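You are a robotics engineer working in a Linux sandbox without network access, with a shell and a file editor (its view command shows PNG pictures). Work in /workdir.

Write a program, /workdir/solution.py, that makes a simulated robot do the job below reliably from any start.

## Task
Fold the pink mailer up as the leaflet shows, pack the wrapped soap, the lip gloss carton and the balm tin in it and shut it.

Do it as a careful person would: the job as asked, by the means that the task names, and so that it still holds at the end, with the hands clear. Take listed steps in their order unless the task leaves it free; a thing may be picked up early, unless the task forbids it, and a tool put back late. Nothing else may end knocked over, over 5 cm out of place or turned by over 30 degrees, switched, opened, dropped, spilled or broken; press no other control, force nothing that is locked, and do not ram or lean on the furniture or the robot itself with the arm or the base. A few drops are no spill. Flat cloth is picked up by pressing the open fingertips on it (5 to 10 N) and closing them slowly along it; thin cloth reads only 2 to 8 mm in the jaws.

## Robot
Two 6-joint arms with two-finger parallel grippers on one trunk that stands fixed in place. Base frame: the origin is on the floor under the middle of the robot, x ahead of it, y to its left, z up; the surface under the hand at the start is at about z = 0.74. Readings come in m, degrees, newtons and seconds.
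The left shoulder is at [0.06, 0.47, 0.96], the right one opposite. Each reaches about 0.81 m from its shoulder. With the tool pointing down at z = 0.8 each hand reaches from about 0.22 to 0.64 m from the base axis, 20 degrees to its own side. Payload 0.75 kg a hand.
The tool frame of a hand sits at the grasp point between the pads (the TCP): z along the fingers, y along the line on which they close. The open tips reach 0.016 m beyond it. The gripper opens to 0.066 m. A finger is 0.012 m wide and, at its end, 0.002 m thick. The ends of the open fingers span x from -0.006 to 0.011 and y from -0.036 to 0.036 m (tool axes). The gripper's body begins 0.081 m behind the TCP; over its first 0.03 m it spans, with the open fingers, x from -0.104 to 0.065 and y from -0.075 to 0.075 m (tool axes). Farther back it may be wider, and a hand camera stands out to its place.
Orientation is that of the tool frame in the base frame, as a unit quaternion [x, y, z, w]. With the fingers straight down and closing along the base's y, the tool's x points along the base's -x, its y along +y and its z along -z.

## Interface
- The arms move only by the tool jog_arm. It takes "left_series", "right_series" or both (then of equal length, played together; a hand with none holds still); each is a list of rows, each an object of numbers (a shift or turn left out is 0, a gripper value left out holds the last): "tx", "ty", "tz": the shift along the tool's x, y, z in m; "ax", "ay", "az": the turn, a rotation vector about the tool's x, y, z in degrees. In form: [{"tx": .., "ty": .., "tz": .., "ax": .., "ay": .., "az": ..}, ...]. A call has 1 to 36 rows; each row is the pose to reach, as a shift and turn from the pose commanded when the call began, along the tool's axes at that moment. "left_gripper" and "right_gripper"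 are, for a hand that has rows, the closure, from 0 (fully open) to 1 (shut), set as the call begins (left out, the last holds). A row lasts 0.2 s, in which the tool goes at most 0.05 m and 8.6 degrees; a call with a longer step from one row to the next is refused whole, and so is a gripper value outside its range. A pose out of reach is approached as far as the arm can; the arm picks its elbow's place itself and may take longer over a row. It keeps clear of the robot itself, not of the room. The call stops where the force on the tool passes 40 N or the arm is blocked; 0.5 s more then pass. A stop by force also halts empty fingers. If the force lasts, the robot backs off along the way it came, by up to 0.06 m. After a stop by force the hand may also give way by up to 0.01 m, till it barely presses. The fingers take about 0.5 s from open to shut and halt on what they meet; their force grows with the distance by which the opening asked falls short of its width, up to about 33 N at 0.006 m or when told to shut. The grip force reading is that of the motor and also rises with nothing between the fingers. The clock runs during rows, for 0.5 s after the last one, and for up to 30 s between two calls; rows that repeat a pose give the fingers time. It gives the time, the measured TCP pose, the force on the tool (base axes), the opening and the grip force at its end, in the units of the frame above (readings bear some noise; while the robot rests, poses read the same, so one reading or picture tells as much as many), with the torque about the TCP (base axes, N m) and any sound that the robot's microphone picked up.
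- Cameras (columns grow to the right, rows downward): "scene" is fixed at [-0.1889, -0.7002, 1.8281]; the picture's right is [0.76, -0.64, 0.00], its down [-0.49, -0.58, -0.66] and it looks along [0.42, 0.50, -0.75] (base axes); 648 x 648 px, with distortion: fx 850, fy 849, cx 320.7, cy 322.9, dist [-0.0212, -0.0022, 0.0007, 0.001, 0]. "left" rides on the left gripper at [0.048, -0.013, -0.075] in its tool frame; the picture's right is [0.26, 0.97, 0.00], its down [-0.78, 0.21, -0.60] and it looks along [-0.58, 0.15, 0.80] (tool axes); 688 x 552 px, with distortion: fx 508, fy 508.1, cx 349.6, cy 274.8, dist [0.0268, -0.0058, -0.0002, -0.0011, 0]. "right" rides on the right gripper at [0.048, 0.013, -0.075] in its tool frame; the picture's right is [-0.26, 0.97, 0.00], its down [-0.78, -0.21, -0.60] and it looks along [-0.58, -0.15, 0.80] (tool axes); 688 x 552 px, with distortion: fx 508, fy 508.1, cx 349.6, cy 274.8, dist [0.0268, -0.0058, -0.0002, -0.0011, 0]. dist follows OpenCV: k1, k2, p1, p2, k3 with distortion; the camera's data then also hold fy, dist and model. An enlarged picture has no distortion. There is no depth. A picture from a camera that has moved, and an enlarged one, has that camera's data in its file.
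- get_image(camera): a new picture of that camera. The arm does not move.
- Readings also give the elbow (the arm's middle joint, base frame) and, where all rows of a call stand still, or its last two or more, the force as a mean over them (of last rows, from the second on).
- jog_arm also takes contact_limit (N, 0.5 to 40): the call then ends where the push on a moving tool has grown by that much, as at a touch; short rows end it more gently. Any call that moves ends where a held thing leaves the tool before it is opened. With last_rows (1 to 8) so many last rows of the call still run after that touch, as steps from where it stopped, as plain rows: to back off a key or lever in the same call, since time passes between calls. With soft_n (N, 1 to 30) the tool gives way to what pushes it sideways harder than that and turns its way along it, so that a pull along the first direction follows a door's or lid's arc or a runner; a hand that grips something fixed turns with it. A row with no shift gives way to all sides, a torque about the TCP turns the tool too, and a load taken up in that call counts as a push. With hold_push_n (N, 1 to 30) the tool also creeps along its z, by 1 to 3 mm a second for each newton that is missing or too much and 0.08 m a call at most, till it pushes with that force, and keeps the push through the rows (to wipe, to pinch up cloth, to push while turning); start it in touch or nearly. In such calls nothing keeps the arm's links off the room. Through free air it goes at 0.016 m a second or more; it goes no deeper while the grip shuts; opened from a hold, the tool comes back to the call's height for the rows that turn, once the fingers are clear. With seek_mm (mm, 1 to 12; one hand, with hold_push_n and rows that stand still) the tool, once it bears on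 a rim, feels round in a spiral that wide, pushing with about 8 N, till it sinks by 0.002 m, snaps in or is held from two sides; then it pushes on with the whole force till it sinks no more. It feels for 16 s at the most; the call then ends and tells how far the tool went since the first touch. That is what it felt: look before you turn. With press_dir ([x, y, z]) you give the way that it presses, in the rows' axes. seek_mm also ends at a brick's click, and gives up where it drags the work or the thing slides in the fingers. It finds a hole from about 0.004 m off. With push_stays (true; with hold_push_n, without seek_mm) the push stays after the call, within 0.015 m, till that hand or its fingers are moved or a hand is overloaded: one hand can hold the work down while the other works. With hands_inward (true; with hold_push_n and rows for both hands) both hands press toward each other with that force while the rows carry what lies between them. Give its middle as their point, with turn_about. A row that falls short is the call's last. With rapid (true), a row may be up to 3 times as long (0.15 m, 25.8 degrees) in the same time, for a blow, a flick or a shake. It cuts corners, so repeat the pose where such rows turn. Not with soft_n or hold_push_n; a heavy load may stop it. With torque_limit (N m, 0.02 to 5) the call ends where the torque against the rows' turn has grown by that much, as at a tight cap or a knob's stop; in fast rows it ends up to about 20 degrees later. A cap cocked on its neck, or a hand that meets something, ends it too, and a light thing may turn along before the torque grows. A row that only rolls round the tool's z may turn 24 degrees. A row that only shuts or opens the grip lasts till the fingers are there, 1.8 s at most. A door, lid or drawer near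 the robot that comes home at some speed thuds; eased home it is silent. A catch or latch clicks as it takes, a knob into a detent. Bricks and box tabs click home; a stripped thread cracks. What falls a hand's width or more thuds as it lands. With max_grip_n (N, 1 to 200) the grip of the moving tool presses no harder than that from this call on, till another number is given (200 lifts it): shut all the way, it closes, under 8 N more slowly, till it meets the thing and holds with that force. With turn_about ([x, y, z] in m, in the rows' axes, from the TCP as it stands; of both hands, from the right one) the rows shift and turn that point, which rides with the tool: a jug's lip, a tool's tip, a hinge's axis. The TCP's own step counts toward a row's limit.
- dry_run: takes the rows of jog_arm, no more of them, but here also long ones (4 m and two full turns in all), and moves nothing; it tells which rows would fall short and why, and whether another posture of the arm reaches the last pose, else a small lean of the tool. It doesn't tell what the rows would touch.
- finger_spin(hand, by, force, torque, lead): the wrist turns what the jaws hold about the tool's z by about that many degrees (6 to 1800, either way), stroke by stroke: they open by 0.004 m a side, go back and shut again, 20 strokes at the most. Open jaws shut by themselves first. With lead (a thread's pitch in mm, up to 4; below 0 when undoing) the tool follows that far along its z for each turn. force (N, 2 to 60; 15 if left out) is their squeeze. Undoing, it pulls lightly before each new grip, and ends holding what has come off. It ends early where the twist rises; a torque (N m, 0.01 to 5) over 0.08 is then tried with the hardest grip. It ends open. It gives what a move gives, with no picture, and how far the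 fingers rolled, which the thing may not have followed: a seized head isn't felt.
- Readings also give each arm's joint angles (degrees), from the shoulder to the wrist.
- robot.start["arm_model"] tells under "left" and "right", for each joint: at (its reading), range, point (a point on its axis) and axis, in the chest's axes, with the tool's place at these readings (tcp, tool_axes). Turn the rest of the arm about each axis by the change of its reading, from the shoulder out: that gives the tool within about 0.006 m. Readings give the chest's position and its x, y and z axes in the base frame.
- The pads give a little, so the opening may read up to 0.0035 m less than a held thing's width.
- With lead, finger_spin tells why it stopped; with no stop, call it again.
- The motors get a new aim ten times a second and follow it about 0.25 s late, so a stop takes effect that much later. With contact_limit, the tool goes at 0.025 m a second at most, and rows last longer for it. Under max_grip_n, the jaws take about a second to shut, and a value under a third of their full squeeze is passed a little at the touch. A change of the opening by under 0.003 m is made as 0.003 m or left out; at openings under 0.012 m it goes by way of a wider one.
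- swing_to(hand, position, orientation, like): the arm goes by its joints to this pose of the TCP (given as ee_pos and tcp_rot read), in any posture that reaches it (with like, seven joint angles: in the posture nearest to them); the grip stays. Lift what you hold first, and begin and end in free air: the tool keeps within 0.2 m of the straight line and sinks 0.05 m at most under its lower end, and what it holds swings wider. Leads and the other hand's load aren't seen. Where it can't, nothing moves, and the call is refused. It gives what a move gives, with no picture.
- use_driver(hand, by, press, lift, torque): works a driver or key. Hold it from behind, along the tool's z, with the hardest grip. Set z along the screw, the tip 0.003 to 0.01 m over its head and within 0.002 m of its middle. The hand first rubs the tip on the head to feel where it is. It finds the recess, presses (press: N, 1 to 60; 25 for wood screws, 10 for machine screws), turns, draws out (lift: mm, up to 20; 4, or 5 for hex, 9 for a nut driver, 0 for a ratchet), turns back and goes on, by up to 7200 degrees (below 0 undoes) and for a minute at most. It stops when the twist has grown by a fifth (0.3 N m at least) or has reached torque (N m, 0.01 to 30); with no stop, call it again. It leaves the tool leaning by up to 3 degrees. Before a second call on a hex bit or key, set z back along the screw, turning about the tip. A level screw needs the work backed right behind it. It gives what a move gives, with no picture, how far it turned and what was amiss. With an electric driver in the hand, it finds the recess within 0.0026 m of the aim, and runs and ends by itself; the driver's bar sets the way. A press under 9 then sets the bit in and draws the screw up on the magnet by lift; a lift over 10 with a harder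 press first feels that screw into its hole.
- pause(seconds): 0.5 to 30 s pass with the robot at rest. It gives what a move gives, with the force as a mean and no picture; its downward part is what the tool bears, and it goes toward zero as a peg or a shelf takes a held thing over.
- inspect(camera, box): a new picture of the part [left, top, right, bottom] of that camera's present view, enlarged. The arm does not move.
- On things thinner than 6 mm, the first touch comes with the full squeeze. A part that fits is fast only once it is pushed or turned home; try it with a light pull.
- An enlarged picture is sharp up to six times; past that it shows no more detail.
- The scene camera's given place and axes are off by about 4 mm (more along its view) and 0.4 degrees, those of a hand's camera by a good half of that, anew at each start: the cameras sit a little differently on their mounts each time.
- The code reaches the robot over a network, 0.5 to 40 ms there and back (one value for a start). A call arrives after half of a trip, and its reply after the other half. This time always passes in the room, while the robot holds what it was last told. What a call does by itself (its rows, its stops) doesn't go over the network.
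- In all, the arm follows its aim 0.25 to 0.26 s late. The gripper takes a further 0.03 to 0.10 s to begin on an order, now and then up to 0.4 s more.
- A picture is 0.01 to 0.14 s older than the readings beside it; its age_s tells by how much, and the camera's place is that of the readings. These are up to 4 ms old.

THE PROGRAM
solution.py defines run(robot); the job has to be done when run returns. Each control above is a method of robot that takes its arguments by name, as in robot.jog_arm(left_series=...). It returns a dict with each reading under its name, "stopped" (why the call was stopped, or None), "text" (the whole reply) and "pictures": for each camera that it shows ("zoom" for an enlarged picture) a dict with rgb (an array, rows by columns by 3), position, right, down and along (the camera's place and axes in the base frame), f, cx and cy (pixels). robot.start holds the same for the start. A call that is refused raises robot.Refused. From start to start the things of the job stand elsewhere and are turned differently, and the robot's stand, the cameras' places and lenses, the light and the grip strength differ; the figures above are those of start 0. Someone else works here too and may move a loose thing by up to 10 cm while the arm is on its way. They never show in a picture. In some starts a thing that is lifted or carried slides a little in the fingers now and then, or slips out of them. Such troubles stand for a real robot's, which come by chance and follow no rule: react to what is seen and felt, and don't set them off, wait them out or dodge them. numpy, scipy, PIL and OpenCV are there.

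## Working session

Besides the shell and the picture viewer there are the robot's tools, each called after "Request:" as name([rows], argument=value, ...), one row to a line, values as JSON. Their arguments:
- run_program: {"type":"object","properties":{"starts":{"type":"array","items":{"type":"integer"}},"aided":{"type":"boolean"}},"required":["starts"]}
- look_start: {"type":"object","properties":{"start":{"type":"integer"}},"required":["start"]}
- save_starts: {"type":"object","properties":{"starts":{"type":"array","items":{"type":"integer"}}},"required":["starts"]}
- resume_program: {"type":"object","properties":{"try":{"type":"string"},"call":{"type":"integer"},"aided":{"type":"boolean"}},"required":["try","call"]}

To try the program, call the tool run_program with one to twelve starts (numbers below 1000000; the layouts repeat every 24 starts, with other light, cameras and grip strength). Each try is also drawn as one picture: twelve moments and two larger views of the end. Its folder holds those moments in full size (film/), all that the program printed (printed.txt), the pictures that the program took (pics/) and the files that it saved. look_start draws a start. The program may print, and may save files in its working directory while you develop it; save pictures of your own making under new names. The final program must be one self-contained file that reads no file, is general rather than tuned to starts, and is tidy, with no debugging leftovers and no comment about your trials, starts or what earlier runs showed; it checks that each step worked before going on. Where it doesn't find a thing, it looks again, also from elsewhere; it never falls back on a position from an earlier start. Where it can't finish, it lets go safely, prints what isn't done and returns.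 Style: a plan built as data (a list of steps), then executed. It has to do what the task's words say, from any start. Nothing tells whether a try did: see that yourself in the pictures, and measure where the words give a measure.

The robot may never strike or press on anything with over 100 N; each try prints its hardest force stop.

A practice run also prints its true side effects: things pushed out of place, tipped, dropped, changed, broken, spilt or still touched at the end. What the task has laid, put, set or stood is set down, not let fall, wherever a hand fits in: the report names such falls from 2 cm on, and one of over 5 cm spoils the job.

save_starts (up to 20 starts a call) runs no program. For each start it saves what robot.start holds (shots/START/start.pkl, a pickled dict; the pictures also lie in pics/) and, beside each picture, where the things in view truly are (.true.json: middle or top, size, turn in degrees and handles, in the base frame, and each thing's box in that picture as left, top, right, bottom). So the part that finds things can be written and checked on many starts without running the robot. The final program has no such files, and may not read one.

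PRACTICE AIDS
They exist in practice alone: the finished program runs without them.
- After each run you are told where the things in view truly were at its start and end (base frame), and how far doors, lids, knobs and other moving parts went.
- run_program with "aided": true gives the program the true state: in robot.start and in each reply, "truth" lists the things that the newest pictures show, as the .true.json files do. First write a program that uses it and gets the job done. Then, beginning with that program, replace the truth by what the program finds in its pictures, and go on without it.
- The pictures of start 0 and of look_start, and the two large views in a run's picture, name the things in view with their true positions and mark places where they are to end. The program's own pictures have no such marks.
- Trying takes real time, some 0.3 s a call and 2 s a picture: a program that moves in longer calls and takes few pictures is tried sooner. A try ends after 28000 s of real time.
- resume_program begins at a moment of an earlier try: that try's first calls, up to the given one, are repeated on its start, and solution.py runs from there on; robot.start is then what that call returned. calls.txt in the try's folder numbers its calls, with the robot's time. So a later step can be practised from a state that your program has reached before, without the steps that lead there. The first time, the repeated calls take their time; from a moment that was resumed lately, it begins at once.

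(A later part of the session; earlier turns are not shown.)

View /tmp/e.png

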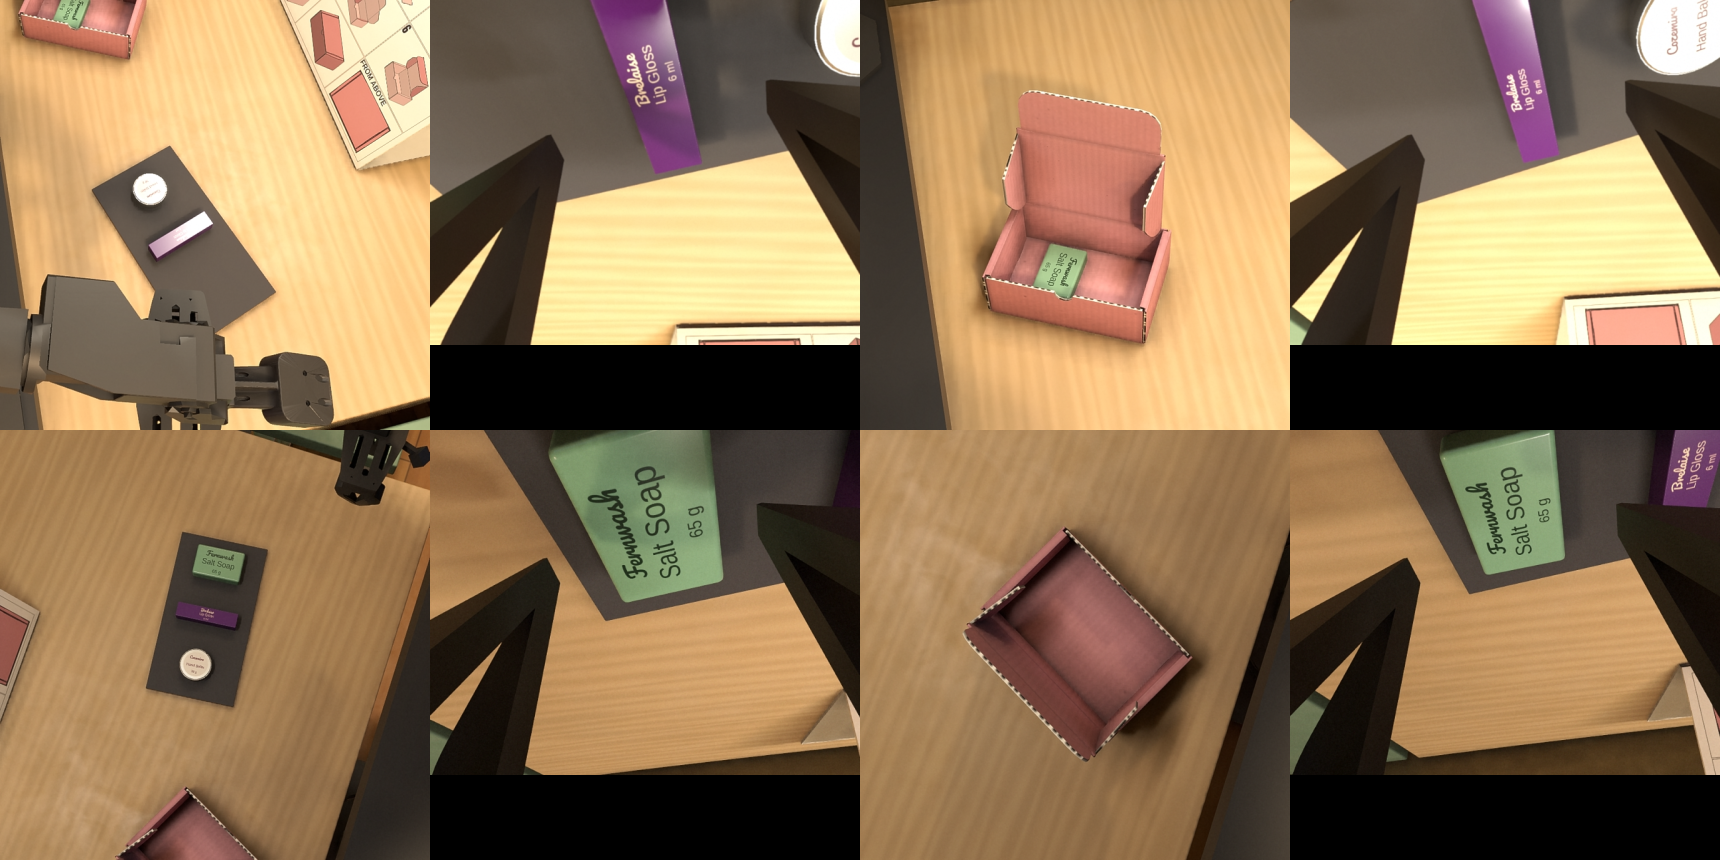

